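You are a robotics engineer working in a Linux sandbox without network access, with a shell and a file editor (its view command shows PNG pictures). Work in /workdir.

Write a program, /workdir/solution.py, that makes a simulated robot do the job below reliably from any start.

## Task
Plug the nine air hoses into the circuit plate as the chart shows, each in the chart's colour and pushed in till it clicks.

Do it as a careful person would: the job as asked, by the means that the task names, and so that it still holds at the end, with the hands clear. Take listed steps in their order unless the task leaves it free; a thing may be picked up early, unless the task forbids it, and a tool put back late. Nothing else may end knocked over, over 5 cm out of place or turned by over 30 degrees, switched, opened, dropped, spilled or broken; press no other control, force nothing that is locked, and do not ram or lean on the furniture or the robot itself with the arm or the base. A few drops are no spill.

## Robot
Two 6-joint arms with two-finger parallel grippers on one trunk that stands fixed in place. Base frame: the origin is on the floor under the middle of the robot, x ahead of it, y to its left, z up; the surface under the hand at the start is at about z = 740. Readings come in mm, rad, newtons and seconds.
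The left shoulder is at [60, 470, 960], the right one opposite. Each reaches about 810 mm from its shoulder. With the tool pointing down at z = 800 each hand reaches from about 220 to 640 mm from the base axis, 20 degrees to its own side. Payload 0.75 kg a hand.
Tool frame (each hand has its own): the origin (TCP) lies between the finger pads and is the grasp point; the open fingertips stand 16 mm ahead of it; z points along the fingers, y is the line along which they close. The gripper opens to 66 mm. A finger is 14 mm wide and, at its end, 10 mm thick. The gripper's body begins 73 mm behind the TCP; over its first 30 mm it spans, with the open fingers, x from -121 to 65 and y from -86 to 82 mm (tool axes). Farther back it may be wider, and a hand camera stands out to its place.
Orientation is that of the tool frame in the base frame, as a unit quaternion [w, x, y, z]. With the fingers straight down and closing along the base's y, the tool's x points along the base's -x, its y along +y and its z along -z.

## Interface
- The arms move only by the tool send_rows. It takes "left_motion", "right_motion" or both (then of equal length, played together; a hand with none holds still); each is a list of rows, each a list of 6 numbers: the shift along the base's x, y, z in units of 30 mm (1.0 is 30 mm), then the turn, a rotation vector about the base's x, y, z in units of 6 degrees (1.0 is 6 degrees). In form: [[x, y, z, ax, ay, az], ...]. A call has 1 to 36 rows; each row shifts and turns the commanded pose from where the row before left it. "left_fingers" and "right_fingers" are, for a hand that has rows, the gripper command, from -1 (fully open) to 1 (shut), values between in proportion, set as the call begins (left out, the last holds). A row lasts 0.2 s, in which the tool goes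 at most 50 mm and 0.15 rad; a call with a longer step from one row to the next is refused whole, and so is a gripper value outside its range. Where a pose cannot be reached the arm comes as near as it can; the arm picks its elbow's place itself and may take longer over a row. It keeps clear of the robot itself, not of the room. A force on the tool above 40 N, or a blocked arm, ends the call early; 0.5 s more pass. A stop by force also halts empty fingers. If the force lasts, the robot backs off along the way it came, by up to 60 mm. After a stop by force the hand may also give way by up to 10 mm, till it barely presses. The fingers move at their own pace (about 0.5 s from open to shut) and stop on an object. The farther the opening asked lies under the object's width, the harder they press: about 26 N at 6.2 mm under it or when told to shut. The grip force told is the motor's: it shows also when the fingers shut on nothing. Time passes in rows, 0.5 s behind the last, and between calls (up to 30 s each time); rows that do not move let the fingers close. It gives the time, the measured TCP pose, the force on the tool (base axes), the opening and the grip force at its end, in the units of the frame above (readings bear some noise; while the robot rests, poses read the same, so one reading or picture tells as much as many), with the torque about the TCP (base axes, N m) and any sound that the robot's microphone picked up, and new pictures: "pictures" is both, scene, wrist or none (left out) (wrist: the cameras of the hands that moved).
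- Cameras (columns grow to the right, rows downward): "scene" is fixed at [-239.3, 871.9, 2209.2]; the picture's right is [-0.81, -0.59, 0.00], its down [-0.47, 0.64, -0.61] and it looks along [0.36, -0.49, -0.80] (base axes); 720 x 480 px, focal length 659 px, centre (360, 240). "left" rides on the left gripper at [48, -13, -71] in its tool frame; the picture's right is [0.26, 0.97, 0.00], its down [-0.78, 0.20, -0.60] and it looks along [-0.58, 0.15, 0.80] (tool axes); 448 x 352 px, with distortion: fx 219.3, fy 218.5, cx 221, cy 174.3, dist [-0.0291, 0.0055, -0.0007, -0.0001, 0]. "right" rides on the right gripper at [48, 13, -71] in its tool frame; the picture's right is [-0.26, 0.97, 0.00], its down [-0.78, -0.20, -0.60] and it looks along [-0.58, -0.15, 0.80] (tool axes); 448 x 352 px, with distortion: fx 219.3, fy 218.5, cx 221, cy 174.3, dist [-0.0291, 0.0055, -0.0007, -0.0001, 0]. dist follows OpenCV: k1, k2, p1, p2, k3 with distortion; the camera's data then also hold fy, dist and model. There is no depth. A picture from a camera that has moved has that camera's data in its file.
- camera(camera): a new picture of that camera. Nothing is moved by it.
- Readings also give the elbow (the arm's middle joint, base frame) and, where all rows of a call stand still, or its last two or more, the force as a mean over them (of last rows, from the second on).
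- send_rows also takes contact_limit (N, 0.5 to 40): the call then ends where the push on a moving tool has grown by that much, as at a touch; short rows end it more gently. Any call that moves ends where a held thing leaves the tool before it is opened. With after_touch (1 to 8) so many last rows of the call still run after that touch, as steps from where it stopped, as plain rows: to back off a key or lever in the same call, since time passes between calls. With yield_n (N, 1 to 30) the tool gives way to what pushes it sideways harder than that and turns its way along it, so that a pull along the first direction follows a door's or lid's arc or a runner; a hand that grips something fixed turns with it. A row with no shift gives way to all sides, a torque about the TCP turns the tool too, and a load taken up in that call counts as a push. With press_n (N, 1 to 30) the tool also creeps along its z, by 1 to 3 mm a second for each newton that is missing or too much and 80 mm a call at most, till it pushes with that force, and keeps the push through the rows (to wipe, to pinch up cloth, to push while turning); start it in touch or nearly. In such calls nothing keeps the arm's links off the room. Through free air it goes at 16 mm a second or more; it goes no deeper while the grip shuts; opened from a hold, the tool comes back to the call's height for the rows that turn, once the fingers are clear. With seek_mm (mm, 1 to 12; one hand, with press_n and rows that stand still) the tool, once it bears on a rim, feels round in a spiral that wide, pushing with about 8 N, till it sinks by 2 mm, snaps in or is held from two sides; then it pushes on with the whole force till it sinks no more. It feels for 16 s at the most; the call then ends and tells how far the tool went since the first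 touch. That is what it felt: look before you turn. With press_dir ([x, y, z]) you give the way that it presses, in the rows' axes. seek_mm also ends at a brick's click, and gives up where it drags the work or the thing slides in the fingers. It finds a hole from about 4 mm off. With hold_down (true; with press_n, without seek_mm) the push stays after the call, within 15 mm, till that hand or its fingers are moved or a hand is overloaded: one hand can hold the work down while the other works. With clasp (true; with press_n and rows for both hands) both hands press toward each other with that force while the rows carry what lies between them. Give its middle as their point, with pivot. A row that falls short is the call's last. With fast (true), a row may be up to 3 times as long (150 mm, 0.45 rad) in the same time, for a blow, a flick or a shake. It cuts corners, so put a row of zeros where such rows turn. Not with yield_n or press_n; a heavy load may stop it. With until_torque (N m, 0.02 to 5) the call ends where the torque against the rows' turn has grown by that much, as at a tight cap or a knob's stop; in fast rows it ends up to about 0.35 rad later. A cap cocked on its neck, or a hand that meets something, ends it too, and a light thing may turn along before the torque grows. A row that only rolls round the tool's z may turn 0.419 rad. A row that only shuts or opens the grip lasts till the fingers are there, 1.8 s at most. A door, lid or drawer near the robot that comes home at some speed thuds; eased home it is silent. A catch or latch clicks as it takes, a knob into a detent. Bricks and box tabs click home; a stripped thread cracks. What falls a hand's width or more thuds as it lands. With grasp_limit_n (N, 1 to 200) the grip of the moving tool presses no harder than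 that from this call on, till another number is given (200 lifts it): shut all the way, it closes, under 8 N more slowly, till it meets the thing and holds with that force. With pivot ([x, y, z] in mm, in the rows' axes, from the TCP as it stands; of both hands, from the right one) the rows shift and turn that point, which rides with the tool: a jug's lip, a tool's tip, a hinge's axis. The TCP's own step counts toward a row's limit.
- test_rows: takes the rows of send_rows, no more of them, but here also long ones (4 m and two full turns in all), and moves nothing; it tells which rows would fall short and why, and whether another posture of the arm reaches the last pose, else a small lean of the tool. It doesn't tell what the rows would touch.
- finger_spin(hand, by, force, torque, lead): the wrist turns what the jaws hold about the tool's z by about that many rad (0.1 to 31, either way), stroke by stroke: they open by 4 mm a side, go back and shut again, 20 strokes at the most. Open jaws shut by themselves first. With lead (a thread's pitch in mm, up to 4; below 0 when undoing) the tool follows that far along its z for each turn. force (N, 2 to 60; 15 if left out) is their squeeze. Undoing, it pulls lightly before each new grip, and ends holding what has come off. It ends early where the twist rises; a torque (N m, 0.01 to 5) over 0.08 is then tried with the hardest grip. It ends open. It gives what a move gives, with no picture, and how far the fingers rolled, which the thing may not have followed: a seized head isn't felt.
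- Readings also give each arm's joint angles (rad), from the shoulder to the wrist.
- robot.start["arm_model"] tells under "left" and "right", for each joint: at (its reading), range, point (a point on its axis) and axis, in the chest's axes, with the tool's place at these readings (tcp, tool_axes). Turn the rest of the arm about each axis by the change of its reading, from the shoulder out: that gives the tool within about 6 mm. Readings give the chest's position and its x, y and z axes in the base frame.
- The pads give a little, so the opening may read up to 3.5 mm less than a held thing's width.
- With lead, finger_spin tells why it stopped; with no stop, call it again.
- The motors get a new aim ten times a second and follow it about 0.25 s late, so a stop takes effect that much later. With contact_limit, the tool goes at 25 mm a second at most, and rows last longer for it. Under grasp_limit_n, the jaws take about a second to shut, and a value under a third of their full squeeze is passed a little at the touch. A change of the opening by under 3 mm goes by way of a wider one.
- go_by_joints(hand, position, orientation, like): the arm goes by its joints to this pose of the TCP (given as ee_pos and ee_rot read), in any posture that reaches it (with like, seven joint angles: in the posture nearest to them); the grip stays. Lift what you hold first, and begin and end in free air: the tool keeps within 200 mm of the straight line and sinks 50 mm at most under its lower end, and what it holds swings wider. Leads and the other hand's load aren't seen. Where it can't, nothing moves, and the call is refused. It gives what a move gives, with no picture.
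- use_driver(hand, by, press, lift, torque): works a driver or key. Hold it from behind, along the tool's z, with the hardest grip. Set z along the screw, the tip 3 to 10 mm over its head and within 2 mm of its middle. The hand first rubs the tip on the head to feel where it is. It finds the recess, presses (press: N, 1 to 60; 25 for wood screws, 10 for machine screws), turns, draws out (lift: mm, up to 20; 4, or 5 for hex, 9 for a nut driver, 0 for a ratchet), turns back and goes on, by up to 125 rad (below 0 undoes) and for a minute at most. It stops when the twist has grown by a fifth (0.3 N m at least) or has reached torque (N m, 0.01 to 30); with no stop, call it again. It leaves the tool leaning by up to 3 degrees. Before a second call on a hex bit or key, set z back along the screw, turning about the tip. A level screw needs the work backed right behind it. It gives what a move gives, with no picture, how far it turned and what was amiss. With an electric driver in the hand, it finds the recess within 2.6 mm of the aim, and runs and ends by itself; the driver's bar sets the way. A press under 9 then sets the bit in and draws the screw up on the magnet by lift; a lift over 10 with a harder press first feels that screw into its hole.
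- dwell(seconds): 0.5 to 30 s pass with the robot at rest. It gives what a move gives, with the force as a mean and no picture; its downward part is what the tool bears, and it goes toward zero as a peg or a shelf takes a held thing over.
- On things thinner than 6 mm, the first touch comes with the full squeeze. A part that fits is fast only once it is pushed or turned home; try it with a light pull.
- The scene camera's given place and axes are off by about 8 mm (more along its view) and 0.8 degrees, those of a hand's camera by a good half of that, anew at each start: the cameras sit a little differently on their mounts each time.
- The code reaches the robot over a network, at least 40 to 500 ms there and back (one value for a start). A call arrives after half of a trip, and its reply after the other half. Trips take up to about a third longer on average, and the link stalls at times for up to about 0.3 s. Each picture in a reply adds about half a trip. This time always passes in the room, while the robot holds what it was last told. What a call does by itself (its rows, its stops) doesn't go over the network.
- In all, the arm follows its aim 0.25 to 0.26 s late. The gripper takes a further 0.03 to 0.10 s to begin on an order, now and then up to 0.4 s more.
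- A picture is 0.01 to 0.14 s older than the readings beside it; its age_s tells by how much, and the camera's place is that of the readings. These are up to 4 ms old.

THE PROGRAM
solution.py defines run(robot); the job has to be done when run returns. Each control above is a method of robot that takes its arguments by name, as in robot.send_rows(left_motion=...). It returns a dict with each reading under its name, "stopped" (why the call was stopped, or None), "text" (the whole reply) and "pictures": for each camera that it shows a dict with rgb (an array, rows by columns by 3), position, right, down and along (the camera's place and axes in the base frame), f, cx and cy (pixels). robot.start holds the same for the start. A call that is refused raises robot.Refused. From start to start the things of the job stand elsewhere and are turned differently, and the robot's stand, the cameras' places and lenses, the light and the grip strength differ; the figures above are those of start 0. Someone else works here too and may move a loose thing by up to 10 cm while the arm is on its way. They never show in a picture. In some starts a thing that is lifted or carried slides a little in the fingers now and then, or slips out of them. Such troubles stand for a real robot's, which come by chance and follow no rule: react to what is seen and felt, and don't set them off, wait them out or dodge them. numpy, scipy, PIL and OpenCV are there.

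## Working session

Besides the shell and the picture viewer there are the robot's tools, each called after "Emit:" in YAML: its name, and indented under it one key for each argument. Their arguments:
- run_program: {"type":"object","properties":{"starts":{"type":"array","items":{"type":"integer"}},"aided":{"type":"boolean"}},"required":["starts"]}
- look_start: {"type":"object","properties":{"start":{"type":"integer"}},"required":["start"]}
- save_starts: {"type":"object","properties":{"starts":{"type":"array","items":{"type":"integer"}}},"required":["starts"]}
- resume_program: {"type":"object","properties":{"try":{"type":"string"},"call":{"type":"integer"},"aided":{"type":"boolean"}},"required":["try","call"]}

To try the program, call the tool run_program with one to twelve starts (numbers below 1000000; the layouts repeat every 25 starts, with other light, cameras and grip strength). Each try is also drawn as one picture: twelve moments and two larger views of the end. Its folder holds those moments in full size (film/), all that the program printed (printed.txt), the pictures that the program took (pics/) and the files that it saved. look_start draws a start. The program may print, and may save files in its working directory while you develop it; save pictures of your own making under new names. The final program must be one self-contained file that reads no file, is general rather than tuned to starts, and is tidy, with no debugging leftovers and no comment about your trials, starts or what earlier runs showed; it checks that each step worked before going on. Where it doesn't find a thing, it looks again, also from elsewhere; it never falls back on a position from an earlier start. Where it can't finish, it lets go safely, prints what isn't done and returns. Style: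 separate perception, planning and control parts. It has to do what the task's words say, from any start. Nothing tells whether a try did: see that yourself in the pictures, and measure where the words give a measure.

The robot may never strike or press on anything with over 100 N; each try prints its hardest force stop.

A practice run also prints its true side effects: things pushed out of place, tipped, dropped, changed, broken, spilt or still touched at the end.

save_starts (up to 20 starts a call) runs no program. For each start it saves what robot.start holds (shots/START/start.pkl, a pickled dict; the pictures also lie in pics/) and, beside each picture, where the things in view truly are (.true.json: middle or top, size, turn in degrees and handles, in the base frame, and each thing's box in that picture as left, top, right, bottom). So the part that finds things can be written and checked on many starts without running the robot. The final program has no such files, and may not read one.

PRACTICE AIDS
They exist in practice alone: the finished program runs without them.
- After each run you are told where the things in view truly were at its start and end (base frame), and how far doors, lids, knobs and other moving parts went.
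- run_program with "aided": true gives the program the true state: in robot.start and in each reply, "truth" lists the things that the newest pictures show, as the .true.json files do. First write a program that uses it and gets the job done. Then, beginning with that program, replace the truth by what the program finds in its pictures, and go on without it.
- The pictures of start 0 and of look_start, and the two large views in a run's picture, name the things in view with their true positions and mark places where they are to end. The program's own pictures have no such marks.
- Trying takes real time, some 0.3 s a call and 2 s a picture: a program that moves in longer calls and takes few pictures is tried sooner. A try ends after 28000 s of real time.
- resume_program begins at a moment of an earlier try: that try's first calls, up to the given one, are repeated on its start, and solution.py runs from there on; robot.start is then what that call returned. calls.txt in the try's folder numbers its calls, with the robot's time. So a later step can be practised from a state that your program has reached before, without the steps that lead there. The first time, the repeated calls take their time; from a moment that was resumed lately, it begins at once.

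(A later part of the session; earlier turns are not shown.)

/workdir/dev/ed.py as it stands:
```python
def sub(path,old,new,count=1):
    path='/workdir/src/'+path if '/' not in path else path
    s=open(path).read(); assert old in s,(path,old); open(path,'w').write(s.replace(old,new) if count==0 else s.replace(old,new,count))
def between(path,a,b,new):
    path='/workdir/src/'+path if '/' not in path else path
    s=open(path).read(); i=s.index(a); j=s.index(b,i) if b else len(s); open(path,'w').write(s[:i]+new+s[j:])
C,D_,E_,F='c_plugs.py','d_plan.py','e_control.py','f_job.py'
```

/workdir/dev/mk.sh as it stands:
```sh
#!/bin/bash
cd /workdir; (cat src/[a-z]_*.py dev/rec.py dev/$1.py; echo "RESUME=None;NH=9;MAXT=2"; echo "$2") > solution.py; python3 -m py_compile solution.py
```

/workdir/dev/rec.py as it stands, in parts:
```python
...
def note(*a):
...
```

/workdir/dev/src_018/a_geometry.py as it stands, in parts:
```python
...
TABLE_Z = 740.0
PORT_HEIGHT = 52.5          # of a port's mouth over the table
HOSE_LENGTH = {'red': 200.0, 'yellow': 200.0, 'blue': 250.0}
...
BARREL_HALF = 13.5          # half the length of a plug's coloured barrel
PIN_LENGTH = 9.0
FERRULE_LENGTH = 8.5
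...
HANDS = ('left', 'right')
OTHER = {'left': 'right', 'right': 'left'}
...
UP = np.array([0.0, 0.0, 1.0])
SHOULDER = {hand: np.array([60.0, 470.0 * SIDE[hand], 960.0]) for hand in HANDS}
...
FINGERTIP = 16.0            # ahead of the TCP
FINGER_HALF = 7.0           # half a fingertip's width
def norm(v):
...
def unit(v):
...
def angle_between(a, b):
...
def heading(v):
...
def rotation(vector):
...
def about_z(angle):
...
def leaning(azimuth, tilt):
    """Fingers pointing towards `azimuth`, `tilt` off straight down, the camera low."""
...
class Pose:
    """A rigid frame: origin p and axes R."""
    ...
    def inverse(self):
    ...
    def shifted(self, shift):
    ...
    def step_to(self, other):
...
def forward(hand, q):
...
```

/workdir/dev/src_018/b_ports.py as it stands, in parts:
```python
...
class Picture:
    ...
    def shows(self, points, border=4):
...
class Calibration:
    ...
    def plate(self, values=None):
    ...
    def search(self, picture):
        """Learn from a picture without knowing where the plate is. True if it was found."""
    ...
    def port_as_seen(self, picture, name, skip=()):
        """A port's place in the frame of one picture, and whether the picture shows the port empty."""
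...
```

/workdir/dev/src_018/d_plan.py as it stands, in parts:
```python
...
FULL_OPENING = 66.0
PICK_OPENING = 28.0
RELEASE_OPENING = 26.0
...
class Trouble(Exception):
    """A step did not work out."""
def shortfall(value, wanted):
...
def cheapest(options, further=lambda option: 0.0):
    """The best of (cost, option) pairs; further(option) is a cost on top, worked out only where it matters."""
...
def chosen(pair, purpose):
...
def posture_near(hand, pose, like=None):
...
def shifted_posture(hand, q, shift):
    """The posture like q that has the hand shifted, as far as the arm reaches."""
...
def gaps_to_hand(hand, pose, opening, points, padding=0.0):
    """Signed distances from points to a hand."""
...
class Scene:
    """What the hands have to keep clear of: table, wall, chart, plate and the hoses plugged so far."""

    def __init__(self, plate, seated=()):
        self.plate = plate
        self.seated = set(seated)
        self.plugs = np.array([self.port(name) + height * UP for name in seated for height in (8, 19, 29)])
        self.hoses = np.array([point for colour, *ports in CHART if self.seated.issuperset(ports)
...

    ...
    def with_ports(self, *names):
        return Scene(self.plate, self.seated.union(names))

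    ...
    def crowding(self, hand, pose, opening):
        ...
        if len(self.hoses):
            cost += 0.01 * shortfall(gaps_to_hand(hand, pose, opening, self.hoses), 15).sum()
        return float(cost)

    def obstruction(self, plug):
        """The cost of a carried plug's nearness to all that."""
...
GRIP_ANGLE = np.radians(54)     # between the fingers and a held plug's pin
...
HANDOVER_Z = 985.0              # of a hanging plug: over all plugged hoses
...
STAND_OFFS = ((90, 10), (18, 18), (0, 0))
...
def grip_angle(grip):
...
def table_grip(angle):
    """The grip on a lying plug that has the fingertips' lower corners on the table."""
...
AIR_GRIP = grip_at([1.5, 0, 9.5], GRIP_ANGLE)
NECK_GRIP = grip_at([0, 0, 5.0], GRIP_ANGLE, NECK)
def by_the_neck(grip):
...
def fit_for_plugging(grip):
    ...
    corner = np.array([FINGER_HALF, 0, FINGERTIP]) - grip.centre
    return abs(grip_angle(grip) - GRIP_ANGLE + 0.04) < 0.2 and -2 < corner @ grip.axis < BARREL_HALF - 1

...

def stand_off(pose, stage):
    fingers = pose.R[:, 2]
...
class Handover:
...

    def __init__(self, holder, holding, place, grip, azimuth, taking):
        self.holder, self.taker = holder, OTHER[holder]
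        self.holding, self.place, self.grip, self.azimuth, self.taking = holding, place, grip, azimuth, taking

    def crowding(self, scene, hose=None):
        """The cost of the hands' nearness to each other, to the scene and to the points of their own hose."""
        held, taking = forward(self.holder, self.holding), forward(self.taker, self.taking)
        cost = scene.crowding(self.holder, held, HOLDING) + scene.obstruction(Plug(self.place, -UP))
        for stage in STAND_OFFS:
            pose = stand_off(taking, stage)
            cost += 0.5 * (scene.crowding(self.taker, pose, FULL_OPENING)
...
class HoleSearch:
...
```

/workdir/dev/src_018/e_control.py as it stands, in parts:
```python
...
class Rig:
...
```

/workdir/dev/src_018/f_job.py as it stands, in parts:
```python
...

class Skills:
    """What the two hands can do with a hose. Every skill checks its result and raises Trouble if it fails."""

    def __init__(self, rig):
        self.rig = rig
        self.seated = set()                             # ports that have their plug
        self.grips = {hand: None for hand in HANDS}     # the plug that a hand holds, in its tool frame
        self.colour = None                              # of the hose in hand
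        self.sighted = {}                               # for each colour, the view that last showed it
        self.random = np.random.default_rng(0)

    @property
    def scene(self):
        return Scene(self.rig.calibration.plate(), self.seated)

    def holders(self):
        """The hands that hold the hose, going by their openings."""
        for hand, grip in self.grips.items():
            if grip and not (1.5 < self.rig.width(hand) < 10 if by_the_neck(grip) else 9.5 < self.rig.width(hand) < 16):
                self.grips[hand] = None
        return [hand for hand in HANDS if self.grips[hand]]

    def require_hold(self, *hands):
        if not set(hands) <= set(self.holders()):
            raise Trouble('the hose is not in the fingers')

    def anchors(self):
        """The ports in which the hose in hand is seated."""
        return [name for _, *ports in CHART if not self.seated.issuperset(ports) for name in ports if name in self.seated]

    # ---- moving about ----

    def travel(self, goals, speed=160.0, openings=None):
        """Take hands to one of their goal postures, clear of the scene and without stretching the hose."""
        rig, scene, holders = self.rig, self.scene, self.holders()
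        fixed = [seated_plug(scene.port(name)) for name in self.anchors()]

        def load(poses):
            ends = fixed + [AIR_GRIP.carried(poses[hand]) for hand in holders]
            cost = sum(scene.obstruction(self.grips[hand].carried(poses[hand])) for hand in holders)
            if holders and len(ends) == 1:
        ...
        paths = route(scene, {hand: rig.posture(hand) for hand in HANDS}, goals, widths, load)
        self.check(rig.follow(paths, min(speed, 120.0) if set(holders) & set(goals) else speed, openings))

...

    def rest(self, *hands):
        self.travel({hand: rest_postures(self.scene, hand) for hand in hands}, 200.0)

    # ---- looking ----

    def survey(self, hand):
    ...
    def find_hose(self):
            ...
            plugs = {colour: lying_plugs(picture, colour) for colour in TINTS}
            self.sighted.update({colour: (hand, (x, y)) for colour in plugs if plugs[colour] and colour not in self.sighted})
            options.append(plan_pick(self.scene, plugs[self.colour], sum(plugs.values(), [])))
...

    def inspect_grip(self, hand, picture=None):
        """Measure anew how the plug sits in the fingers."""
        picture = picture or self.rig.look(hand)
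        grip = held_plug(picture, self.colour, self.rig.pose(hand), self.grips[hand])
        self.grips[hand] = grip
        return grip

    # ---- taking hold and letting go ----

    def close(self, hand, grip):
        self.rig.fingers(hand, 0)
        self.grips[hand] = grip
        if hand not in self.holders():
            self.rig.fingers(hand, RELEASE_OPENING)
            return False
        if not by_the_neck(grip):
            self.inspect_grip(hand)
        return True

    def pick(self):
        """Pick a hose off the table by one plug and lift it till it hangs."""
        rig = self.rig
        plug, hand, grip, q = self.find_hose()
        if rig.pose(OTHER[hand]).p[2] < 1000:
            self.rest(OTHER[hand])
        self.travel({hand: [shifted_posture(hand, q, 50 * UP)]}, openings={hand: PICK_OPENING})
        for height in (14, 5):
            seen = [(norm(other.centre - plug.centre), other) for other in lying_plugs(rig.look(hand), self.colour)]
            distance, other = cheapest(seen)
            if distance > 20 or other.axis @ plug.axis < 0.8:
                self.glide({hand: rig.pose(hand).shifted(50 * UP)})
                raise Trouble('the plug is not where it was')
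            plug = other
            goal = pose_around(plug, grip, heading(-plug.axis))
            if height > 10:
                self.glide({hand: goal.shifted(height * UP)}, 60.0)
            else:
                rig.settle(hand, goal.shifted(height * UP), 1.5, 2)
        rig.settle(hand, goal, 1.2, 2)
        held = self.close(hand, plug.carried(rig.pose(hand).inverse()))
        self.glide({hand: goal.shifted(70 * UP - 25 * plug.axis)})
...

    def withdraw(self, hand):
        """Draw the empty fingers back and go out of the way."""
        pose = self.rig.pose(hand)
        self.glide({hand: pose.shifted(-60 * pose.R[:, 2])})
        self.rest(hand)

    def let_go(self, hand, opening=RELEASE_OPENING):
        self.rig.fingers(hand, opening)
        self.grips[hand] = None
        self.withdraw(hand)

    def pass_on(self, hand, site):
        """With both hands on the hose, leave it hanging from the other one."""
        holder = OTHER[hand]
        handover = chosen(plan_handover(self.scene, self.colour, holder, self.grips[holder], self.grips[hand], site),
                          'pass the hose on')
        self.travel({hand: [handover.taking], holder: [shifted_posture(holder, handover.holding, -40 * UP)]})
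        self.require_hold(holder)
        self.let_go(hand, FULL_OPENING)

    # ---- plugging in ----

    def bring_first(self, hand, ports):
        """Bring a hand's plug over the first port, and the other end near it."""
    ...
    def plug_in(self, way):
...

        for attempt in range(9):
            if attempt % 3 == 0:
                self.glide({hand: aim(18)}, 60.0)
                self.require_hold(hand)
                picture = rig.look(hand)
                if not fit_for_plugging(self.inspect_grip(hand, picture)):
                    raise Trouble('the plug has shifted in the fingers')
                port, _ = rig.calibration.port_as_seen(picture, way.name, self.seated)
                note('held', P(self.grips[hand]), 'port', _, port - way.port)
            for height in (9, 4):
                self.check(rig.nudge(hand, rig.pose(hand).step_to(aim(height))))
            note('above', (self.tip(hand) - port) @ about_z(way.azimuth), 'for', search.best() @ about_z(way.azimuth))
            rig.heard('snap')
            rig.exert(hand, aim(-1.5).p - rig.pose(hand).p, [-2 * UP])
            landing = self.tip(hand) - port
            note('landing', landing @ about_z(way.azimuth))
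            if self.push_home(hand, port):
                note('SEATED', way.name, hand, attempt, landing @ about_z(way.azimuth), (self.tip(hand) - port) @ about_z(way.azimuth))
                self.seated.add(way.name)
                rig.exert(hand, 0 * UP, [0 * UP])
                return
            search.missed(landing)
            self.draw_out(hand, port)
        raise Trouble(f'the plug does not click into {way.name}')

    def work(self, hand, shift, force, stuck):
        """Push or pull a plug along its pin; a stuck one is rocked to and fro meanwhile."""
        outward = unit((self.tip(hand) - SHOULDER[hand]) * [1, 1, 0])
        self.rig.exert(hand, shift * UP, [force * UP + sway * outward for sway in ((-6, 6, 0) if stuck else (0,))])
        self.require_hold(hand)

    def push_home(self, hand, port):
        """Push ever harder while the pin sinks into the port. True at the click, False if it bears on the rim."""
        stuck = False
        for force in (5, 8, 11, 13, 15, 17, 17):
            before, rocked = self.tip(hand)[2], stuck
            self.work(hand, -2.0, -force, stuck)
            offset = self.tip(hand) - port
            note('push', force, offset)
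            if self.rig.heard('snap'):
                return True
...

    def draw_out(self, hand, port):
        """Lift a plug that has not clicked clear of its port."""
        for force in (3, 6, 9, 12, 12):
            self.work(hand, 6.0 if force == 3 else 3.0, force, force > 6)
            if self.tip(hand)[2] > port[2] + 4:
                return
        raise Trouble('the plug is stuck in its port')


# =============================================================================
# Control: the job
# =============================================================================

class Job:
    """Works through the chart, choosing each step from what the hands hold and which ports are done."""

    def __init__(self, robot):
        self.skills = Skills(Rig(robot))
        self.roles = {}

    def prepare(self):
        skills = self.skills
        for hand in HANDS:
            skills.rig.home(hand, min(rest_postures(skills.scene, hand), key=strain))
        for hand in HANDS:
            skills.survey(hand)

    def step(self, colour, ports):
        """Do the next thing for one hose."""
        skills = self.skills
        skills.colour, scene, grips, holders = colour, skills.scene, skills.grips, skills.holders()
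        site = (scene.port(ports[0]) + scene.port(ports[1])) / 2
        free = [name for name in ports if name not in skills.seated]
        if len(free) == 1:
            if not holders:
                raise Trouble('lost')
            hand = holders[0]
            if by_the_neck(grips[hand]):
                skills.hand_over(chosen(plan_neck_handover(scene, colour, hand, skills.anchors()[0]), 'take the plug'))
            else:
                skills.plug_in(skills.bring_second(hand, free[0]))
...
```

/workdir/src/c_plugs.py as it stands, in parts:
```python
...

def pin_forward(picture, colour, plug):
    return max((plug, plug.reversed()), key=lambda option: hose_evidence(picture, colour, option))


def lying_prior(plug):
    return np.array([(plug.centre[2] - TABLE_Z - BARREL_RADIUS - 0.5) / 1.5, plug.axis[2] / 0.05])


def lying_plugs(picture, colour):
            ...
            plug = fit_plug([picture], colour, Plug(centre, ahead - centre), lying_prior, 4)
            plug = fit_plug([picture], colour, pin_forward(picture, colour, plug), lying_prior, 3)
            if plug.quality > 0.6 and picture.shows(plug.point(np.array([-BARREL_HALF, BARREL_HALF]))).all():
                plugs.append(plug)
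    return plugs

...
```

```bash
cd /workdir; grep -h "SEATED" runs/018_*/log.txt | cut -c1-150; grep -h "real" runs/018_*/log.txt; for s in 0 4; do tail -3 runs/018_start$s/calls.txt | cut -c1-100; done
```

```text
   # SEATED C1 left 0 [-1.36 -0.54 -2.09] [-0.85 -0.79 -8.21]
   # SEATED A2 right 1 [-1.86  0.53 -2.1 ] [-1.95  0.19 -8.91]
   # SEATED B2 right 0 [-0.76 -0.39 -1.23] [-1.25  0.14 -7.95]
   # SEATED C2 left 0 [-1.2 -0.4 -2.5] [-1.18  0.02 -9.11]
   # SEATED V2 left 0 [ 0.24  0.16 -0.71] [-0.01 -0.44 -9.15]
   # SEATED B1 right 1 [-0.92  0.56 -1.04] [-0.88  0.41 -7.62]
   # SEATED A1 left 0 [-0.76  0.05 -1.18] [-0.7  -0.16 -9.23]
   # SEATED V4 right 0 [-0.68 -0.01 -2.63] [-0.68 -0.22 -8.93]
   # SEATED R2 right 2 [ 0.85  0.59 -1.66] [ 1.46  0.7  -9.37]
   # SEATED V12 left 0 [-1.4  -0.56 -2.26] [-1.04 -0.15 -9.07]
   # SEATED A2 right 0 [-0.35  0.01 -1.46] [-0.11  0.27 -8.38]
   # SEATED C1 left 0 [-0.74 -0.08 -1.68] [-0.69 -0.09 -9.29]
   # SEATED C2 right 0 [ 0.36 -0.24 -0.28] [ 0.5  -0.26 -8.63]
   # SEATED B2 left 0 [-0.16 -0.07 -1.6 ] [-0.23 -0.14 -9.14]
   # SEATED V2 left 0 [-1.97 -0.47 -2.73] [-1.77 -0.41 -8.09]
   # SEATED B1 right 0 [-0.97 -0.5  -1.39] [-0.95 -0.19 -8.78]
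   # SEATED A1 left 1 [ 1.02 -0.33 -0.35] [ 1.74 -0.07 -9.24]
   # SEATED V4 right 0 [-0.28  1.76 -0.77] [-1.11  0.33 -8.74]
   # SEATED A2 right 1 [-1.32  0.12 -2.02] [-1.27 -0.14 -9.42]
   # SEATED C1 left 0 [-0.56  0.02 -1.  ] [-0.41 -0.05 -8.79]
   # SEATED C2 right 0 [-1.06 -0.24 -2.24] [-0.63 -0.22 -9.38]
   # SEATED B2 right 0 [-0.33 -0.07 -1.36] [-0.51  0.32 -8.79]
   # real 956.4
   # real 219.16
   # real 914.23
   # real 553.27
329 551.0 s send_rows
330 551.1 s camera
331 553.3 s send_rows
289 544.6 s camera
290 546.8 s send_rows
291 550.0 s send_rows
```

```bash
cd /workdir; export OMP_NUM_THREADS=1 OPENBLAS_NUM_THREADS=1; python3 - <<'E'
exec(open('dev/ed.py').read())
# perception: direction doubt
between(C,'def pin_forward','def lying_prior','''def pin_forward(picture, colour, plug):
    """The plug turned so that its hose leaves the tail; doubt about that lowers its quality."""
    margin = hose_evidence(picture, colour, plug) - hose_evidence(picture, colour, plug.reversed())
    return Plug(plug.centre, plug.axis if margin > 0 else -plug.axis, plug.quality - max(0.0, 0.4 - abs(margin)))


''')
sub(C,'''            plug = fit_plug([picture], colour, pin_forward(picture, colour, plug), lying_prior, 3)
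            if plug.quality > 0.6 and picture.shows(plug.point(np.array([-BARREL_HALF, BARREL_HALF]))).all():
                plugs.append(plug)
''','''            plug = fit_plug([picture], colour, pin_forward(picture, colour, plug), lying_prior, 3)
            if plug.quality > 0.6 and picture.shows(plug.point(np.array([-BARREL_HALF, BARREL_HALF]))).all():
                plugs.append(pin_forward(picture, colour, plug))
''')
# scene: shunned poses
sub(D_,'''    def __init__(self, plate, seated=()):
        self.plate = plate
        self.seated = set(seated)
''','''    def __init__(self, plate, seated=(), setbacks=()):
        self.plate = plate
        self.seated = set(seated)
        self.setbacks = setbacks        # (hand, pose) at which a step has failed; the next plan differs
''')
sub(D_,"return Scene(self.plate, self.seated.union(names))","return Scene(self.plate, self.seated.union(names), self.setbacks)")
sub(D_,'''            cost += 0.01 * shortfall(gaps_to_hand(hand, pose, opening, self.hoses), 15).sum()
''','''            cost += 0.01 * shortfall(gaps_to_hand(hand, pose, opening, self.hoses), 15).sum()
        cost += sum(12 * np.exp(-norm(pose.step_to(failed) / ([35] * 3 + [0.3] * 3)) ** 2)
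                    for failing, failed in self.setbacks if failing == hand)
''')
sub(D_,'''def stand_off(pose, stage):''','''def lifted_pose(hand, pose, plug, length):
    """The pose, turned as little as will do, in which a hand has lifted a picked hose clear of everything."""
    place = np.r_[plug.point(-60)[:2], HANDOVER_Z + length - 28]
    fingers = leaning(heading(place - SHOULDER[hand]), 0.3)[:, 2]
    return Pose(place, rotation(unit(np.cross(pose.R[:, 2], fingers)) * angle_between(pose.R[:, 2], fingers)) @ pose.R)


def grasp_target(plug, grip):
    """What to aim the grip at: a hanging hose curves from the plug's tail towards the upright."""
    if not by_the_neck(grip):
        return plug
    axis = unit(plug.axis - UP)
    return Plug(plug.tail + (BARREL_HALF + FERRULE_LENGTH) * axis, axis)


def stand_off(pose, stage):''')

between(F,'class Skills:','    # ---- moving about','''class Skills:
    """What the two hands can do with a hose. Every skill checks its result and raises Trouble if it fails."""

    def __init__(self, rig):
        self.rig = rig
        self.seated = set()                             # ports that have their plug
        self.grips = {hand: None for hand in HANDS}     # the plug that a hand holds, in its tool frame
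        self.colour, self.ports = None, ()              # of the hose in hand
        self.setbacks = []
        self.sighted = {}                               # for each colour, the view that last showed it
        self.random = np.random.default_rng(0)

    @property
    def scene(self):
        return Scene(self.rig.calibration.plate(), self.seated, self.setbacks)

    def begin(self, colour, ports):
        self.colour, self.ports, self.setbacks = colour, ports, []

    def setback(self, hand, message):
        """Remember the pose at which a step has failed, and return the Trouble to raise."""
        self.setbacks.append((hand, self.rig.pose(hand)))
        return Trouble(message)

    def holders(self):
        """The hands that hold the hose, going by their openings."""
        for hand, grip in self.grips.items():
            if self.rig.width(hand) < 1.2:
                self.grips[hand] = None
            elif grip and self.rig.width(hand) < 5 and not by_the_neck(grip):
                self.grips[hand] = NECK_GRIP
        return [hand for hand in HANDS if self.grips[hand]]

    def require_hold(self, *hands):
        if not set(hands) <= set(self.holders()):
            raise Trouble('the hose has slipped out of the fingers')

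    def anchors(self):
        """The ports in which the hose in hand is seated."""
        return [name for name in self.ports if name in self.seated]

''')
between(F,'        self.check(rig.follow(paths, min(speed','    def rest(','''        self.check(rig.follow(paths, min(speed, 120.0) if set(holders) & set(goals) else speed, openings), *goals)

    def glide(self, goals, speed=80.0):
        self.check(self.rig.glide(goals, speed=speed), *goals)

    def check(self, reply, *hands):
        if reply['stopped']:
            raise [self.setback(hand, f"a move was stopped: {reply['stopped']}") for hand in hands][0]

''')
sub(F,'''    # ---- looking ----
''','''    def withdraw(self, hand):
        """Draw the empty fingers back and go out of the way."""
        pose = self.rig.pose(hand)
        self.glide({hand: pose.shifted(-60 * pose.R[:, 2])})
        self.rest(hand)

    def regroup(self):
        """After a failed step, take empty hands out of the way and raise the others off the plate."""
        rig = self.rig
        rig.wait(1.0)
        holders = self.holders()
        for hand in HANDS:
            if hand not in holders and norm(rig.pose(hand).p - forward(hand, rest_postures(self.scene, hand)[0]).p) > 30:
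                rig.fingers(hand, max(rig.openings[hand], RELEASE_OPENING))
                self.withdraw(hand)
        rise = TABLE_Z + PORT_HEIGHT + 70 - min((rig.pose(hand).p[2] for hand in holders), default=np.inf)
        if rise > 5:
            self.glide({hand: rig.pose(hand).shifted(rise * UP) for hand in holders}, 60.0)
        for hand in holders:
            self.inspect_grip(hand)

    # ---- looking ----
''')
sub(F,"self.sighted.update({colour: (hand, (x, y)) for colour in plugs if plugs[colour] and colour not in self.sighted})",
      "self.sighted.update({colour: (hand, (x, y)) for colour in plugs if plugs[colour]})")
between(F,'    def inspect_grip','    def let_go','''    def inspect_grip(self, hand, picture=None):
        """Measure anew how the plug sits in the fingers."""
        if not by_the_neck(self.grips[hand]):
            picture = picture or self.rig.look(hand)
            self.grips[hand] = held_plug(picture, self.colour, self.rig.pose(hand), self.grips[hand])
        return self.grips[hand]

    # ---- taking hold and letting go ----

    def close(self, hand, plug):
        """Shut the fingers on a plug or on its hose's neck."""
        grip = plug.carried(self.rig.pose(hand).inverse())
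        self.rig.fingers(hand, 0)
        narrowest, widest = (1.2, 10) if by_the_neck(grip) else (9.5, 16)
        if not narrowest < self.rig.width(hand) < widest:
            raise self.setback(hand, 'the fingers have missed the plug')
        self.grips[hand] = grip
        self.inspect_grip(hand)

    def pick(self):
        """Pick a hose off the table by one plug and lift it till it hangs."""
        rig = self.rig
        plug, hand, grip, q = self.find_hose()
        if rig.pose(OTHER[hand]).p[2] < 1000:
            self.rest(OTHER[hand])
        self.travel({hand: [shifted_posture(hand, q, 50 * UP)]}, openings={hand: PICK_OPENING})
        for height in (14, 5):
            seen = [(norm(other.centre - plug.centre), other) for other in lying_plugs(rig.look(hand), self.colour)]
            distance, other = cheapest(seen)
            if distance > 20 or other.axis @ plug.axis < 0.8:
                self.setbacks.append((hand, forward(hand, q)))
                raise Trouble('the plug is not where it was')
            plug = other
            goal = pose_around(plug, grip, heading(-plug.axis))
            if height > 10:
                self.glide({hand: goal.shifted(height * UP)}, 60.0)
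            else:
                rig.settle(hand, goal.shifted(height * UP), 1.5, 2)
        rig.settle(hand, goal, 1.2, 2)
        self.close(hand, plug)
        self.glide({hand: goal.shifted(70 * UP - 25 * plug.axis)})
        lifted = posture_near(hand, lifted_pose(hand, goal, plug, HOSE_LENGTH[self.colour]), rig.posture(hand))
        self.check(rig.follow({hand: [rig.posture(hand), lifted]}, 120.0), hand)
        self.require_hold(hand)

    def hand_over(self, handover):
        """Let the free plug hang where planned and take hold of it with the other hand."""
        rig, taker, grip, azimuth = self.rig, handover.taker, handover.grip, handover.azimuth
        self.travel({handover.holder: [handover.holding]})
        plug = Plug(handover.place, -UP)
        for stage in STAND_OFFS:
            goal, first = stand_off(pose_around(grasp_target(plug, grip), grip, azimuth), stage), stage is STAND_OFFS[0]
            if first:
                self.travel({taker: [posture_near(taker, goal, handover.taking)]}, openings={taker: FULL_OPENING})
            else:
                self.glide({taker: goal})
            self.require_hold(handover.holder)
            plug = hanging_plug(rig.look(taker), self.colour, plug, 70 if first else 25)
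            note('hanging', plug and P(plug))
            if plug is None:
                raise self.setback(taker, 'the hanging plug is not in view')
        rig.settle(taker, pose_around(grasp_target(plug, grip), grip, azimuth), 1.5, 3)
        self.close(taker, grasp_target(plug, grip))
        if not self.anchors():
            self.glide({handover.holder: rig.pose(handover.holder).shifted(-45 * UP)})

''')
between(F,"        for attempt in range(9):",'    def work(','''        for attempt in range(9):
            if attempt % 3 == 0:
                self.glide({hand: aim(18)}, 60.0)
                self.require_hold(hand)
                picture = rig.look(hand)
                fit = fit_for_plugging(self.inspect_grip(hand, picture))
                port, _ = rig.calibration.port_as_seen(picture, way.name, self.seated)
                note('held', P(self.grips[hand]), 'port', _, port - way.port)
                if not fit:
                    raise Trouble('the plug has shifted in the fingers')
            for height in (9, 4):
                self.check(rig.nudge(hand, rig.pose(hand).step_to(aim(height))), hand)
            note('above', (self.tip(hand) - port) @ about_z(way.azimuth), 'for', search.best() @ about_z(way.azimuth))
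            rig.heard('snap')
            rig.exert(hand, aim(-1.5).p - rig.pose(hand).p, [-2 * UP])
            landing = self.tip(hand) - port
            note('landing', landing @ about_z(way.azimuth))
            if self.seat(hand, port):
                note('SEATED', way.name, hand, attempt, landing @ about_z(way.azimuth), (self.tip(hand) - port) @ about_z(way.azimuth))
                self.seated.add(way.name)
                rig.exert(hand, 0 * UP, [0 * UP])
                return
            search.missed(landing)
        raise self.setback(hand, f'the plug does not click into {way.name}')

    def seat(self, hand, port):
        """Push the plug home, or else draw it out again. True if the port has taken it."""
        for fresh_grip in (False, True):
            if fresh_grip:
                self.rig.exert(hand, 0 * UP, [0 * UP])
                self.rig.fingers(hand, RELEASE_OPENING)
                self.rig.fingers(hand, 0)
            if self.push_home(hand, port):
                return True
            if self.draw_out(hand, port):
                return False
        if self.tip(hand)[2] > port[2] - PIN_LENGTH + 3:
            raise self.setback(hand, 'the plug is stuck half way in its port')
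        return True

''')
between(F,"    def draw_out",None,'''    def draw_out(self, hand, port):
        """Lift a plug that has not clicked clear of its port. False if the port holds it fast."""
        for force in (3, 6, 9, 12, 12):
            self.work(hand, 6.0 if force == 3 else 3.0, force, force > 6)
            if self.tip(hand)[2] > port[2] + 4:
                return True
        return False


# =============================================================================
# Control: the job
# =============================================================================

class Job:
    """Works through the chart, choosing each step from what the hands hold and which ports are done."""

    def __init__(self, robot):
        self.skills = Skills(Rig(robot))
        self.roles = {}

    def prepare(self):
        skills = self.skills
        for hand in HANDS:
            skills.rig.home(hand, min(rest_postures(skills.scene, hand), key=strain))
        for hand in HANDS:
            skills.survey(hand)

    def step(self):
        """Do the next thing for the hose in hand."""
        skills = self.skills
        if skills.anchors():
            self.step_to_second_port()
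        else:
            self.step_to_first_port()

    def step_to_first_port(self):
        skills = self.skills
        colour, ports, scene, grips, holders = skills.colour, skills.ports, skills.scene, skills.grips, skills.holders()
        if ports not in self.roles:
            self.roles[ports] = chosen(plan_roles(scene, colour, ports), f'reach {ports[0]} and {ports[1]}')
        (first, name), (second, last) = self.roles[ports]
        site = (scene.port(name) + scene.port(last)) / 2
        wanted = {hand: AIR_GRIP if hand in (first, second) else NECK_GRIP for hand in HANDS}
        amiss = [hand for hand in holders
                 if not (by_the_neck(grips[hand]) if wanted[hand] is NECK_GRIP else fit_for_plugging(grips[hand]))]
        if not holders:
            skills.pick()
        elif len(holders) == 1:
            hand = holders[0]
            skills.hand_over(chosen(plan_handover(scene, colour, hand, grips[hand], wanted[OTHER[hand]], site), 'hand over'))
        elif amiss:
            skills.pass_on(amiss[0], site)
        else:
            skills.plug_in(skills.bring_first(first, (name, last)))
            skills.let_go(first)

    def step_to_second_port(self):
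        skills = self.skills
        colour, scene, grips, holders = skills.colour, skills.scene, skills.grips, skills.holders()
        anchor, = skills.anchors()
        name, = set(skills.ports) - {anchor}
        necks = [hand for hand in holders if by_the_neck(grips[hand])]
        ready = [hand for hand in holders if fit_for_plugging(grips[hand])]
        if not holders:
            raise Trouble('lost')
        elif len(holders) == 2:
            skills.let_go(OTHER[(ready or necks or holders)[0]])
        elif necks:
            skills.hand_over(chosen(plan_neck_handover(scene, colour, necks[0], anchor), 'take the plug'))
        elif ready:
            skills.plug_in(skills.bring_second(ready[0], name))
            skills.let_go(ready[0])
        else:
            handover = chosen(plan_neck_handover(scene, colour, OTHER[holders[0]], anchor), 'take the hose')
            skills.hand_over(handover.reversed(grips[holders[0]]))
''')
sub(D_,'''    def __init__(self, holder, holding, place, grip, azimuth, taking):
        self.holder, self.taker = holder, OTHER[holder]
        self.holding, self.place, self.grip, self.azimuth, self.taking = holding, place, grip, azimuth, taking
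''','''    def __init__(self, holder, holding, place, grip, azimuth, taking):
        self.holder, self.taker = holder, OTHER[holder]
        self.holding, self.place, self.grip, self.azimuth, self.taking = holding, place, grip, azimuth, taking

    def reversed(self, held):
        """The taker brings the plug, in the grip `held`, and the holder comes for the neck."""
        holding = posture_near(self.taker, pose_around(Plug(self.place, -UP), held, self.azimuth), self.taking)
        azimuth = heading(forward(self.holder, self.holding).R[:, 2])
        return Handover(self.taker, holding, self.place, NECK_GRIP, azimuth, self.holding)
''')
sub(D_,"    return abs(grip_angle(grip) - GRIP_ANGLE + 0.04) < 0.2 and -2 < corner @ grip.axis < BARREL_HALF - 1",
"    return (abs(grip_angle(grip) - GRIP_ANGLE + 0.02) < 0.2 and -2 < corner @ grip.axis < BARREL_HALF - 1\n            and np.cross(corner, grip.axis)[1] > -3)")
E
python3 - <<'E'
exec(open('dev/lib.py').read())
for g in (AIR_GRIP,table_grip(GRIP_ANGLE),Plug([-2.7,.6,17.1],[.9,0,.43]),Plug([-2.7,0,13.1],[.82,0,.57]),Plug([-1.6,0,13.4],[.86,0,.52]),Plug([-3.1,0,12.1],[.86,0,.52])):
    c=np.array([-FINGER_HALF,0,FINGERTIP])-g.centre; print(np.cross(c,g.axis)[1], np.cross(np.array([FINGER_HALF,0,FINGERTIP])-g.centre,g.axis)[1])
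E
```

```text
10.25478510792318 2.025791575828556
7.250000000000002 -0.9789935320946217
0.8611988642393872 -5.1742111040040575
4.835532381051971 -3.155262483473754
5.018967587419185 -2.2249031573095364
5.355290157710162 -1.8885805870185592
```

```bash
cd /workdir; export OMP_NUM_THREADS=1 OPENBLAS_NUM_THREADS=1; python3 - <<'E'
exec(open('dev/ed.py').read())
between(D_,'def fit_for_plugging','def pose_around','''def fit_for_plugging(grip):
    """Whether the fingers hold the barrel well, and they and the camera stay clear of the port."""
    foremost, deepest = np.array([[FINGER_HALF, 0, FINGERTIP], [-FINGER_HALF, 0, FINGERTIP]]) - grip.centre
    return (abs(grip_angle(grip) - GRIP_ANGLE + 0.02) < 0.2 and -2 < foremost @ grip.axis < BARREL_HALF - 1
            and np.cross(deepest, grip.axis)[1] > 2.5)


''')
E
cat > dev/x7.py <<'E'
E6=np.array([1,1,1,57,57,57])
def P(pl): return f'{pl.centre.round(1)} ax{pl.axis.round(2)*1} q{pl.quality:.2f} ang {np.degrees(np.arctan2(pl.axis[0],pl.axis[2])):.1f}'
def _wrap(cls,name,after=None):
    f=getattr(cls,name)
    def g(self,*a,**k):
        note('>>',name,*[x for x in a if isinstance(x,(str,tuple))]); r=f(self,*a,**k)
        if after: after(self,a,r)
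        return r
    setattr(cls,name,g)
for _n in ('survey','pick','hand_over','let_go','pass_on','bring_first','bring_second','plug_in','regroup'): _wrap(Skills,_n)
_wrap(Skills,'close',lambda s,a,r: note('expected',P(a[1].carried(s.rig.pose(a[0]).inverse())),'got',P(s.grips[a[0]])))
_wrap(Skills,'find_hose',lambda s,a,r: note(P(r[0]),r[1],np.degrees(grip_angle(r[2]))))
_wrap(Rig,'settle',lambda s,a,r: note('left',s.pose(a[0]).step_to(a[1])*E6))
def save(job,name):
    sk=job.skills; checkpoint(sk.rig,name,state={k:v for k,v in sk.__dict__.items() if k not in('rig','random')},roles=job.roles)
def reload(robot,path):
    d=restore(path); job=Job(robot); job.skills.rig=d['rig']; job.skills.__dict__.update(d['state']); job.roles=d['roles']; return job
def go(robot):
    if RESUME: job=reload(robot,RESUME)
    else: job=Job(robot); job.prepare()
    troubles=0; sk=job.skills
    for colour,*ports in CHART[:NH]:
        if sk.seated.issuperset(ports): continue
        if sk.ports!=tuple(ports): sk.begin(colour,tuple(ports))
        troubles=0
        while not sk.seated.issuperset(ports):
            save(job,str(REC.n))
            try: job.step()
            except Trouble as e:
                note('TROUBLE',e); print('TROUBLE',REC.n,ports,str(e)[:70]); troubles+=1
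                if troubles>=MAXT or str(e)=='lost': return
                try: sk.regroup()
                except Trouble as e: note('TROUBLE in regroup',e)
    save(job,str(REC.n)); print('done')
def run(robot): harness(go,robot)
E
dev/mk.sh x7 "NH=9;MAXT=5"; python3 -m pyflakes solution.py 2>/dev/null | head
```

```text
(no output)
```

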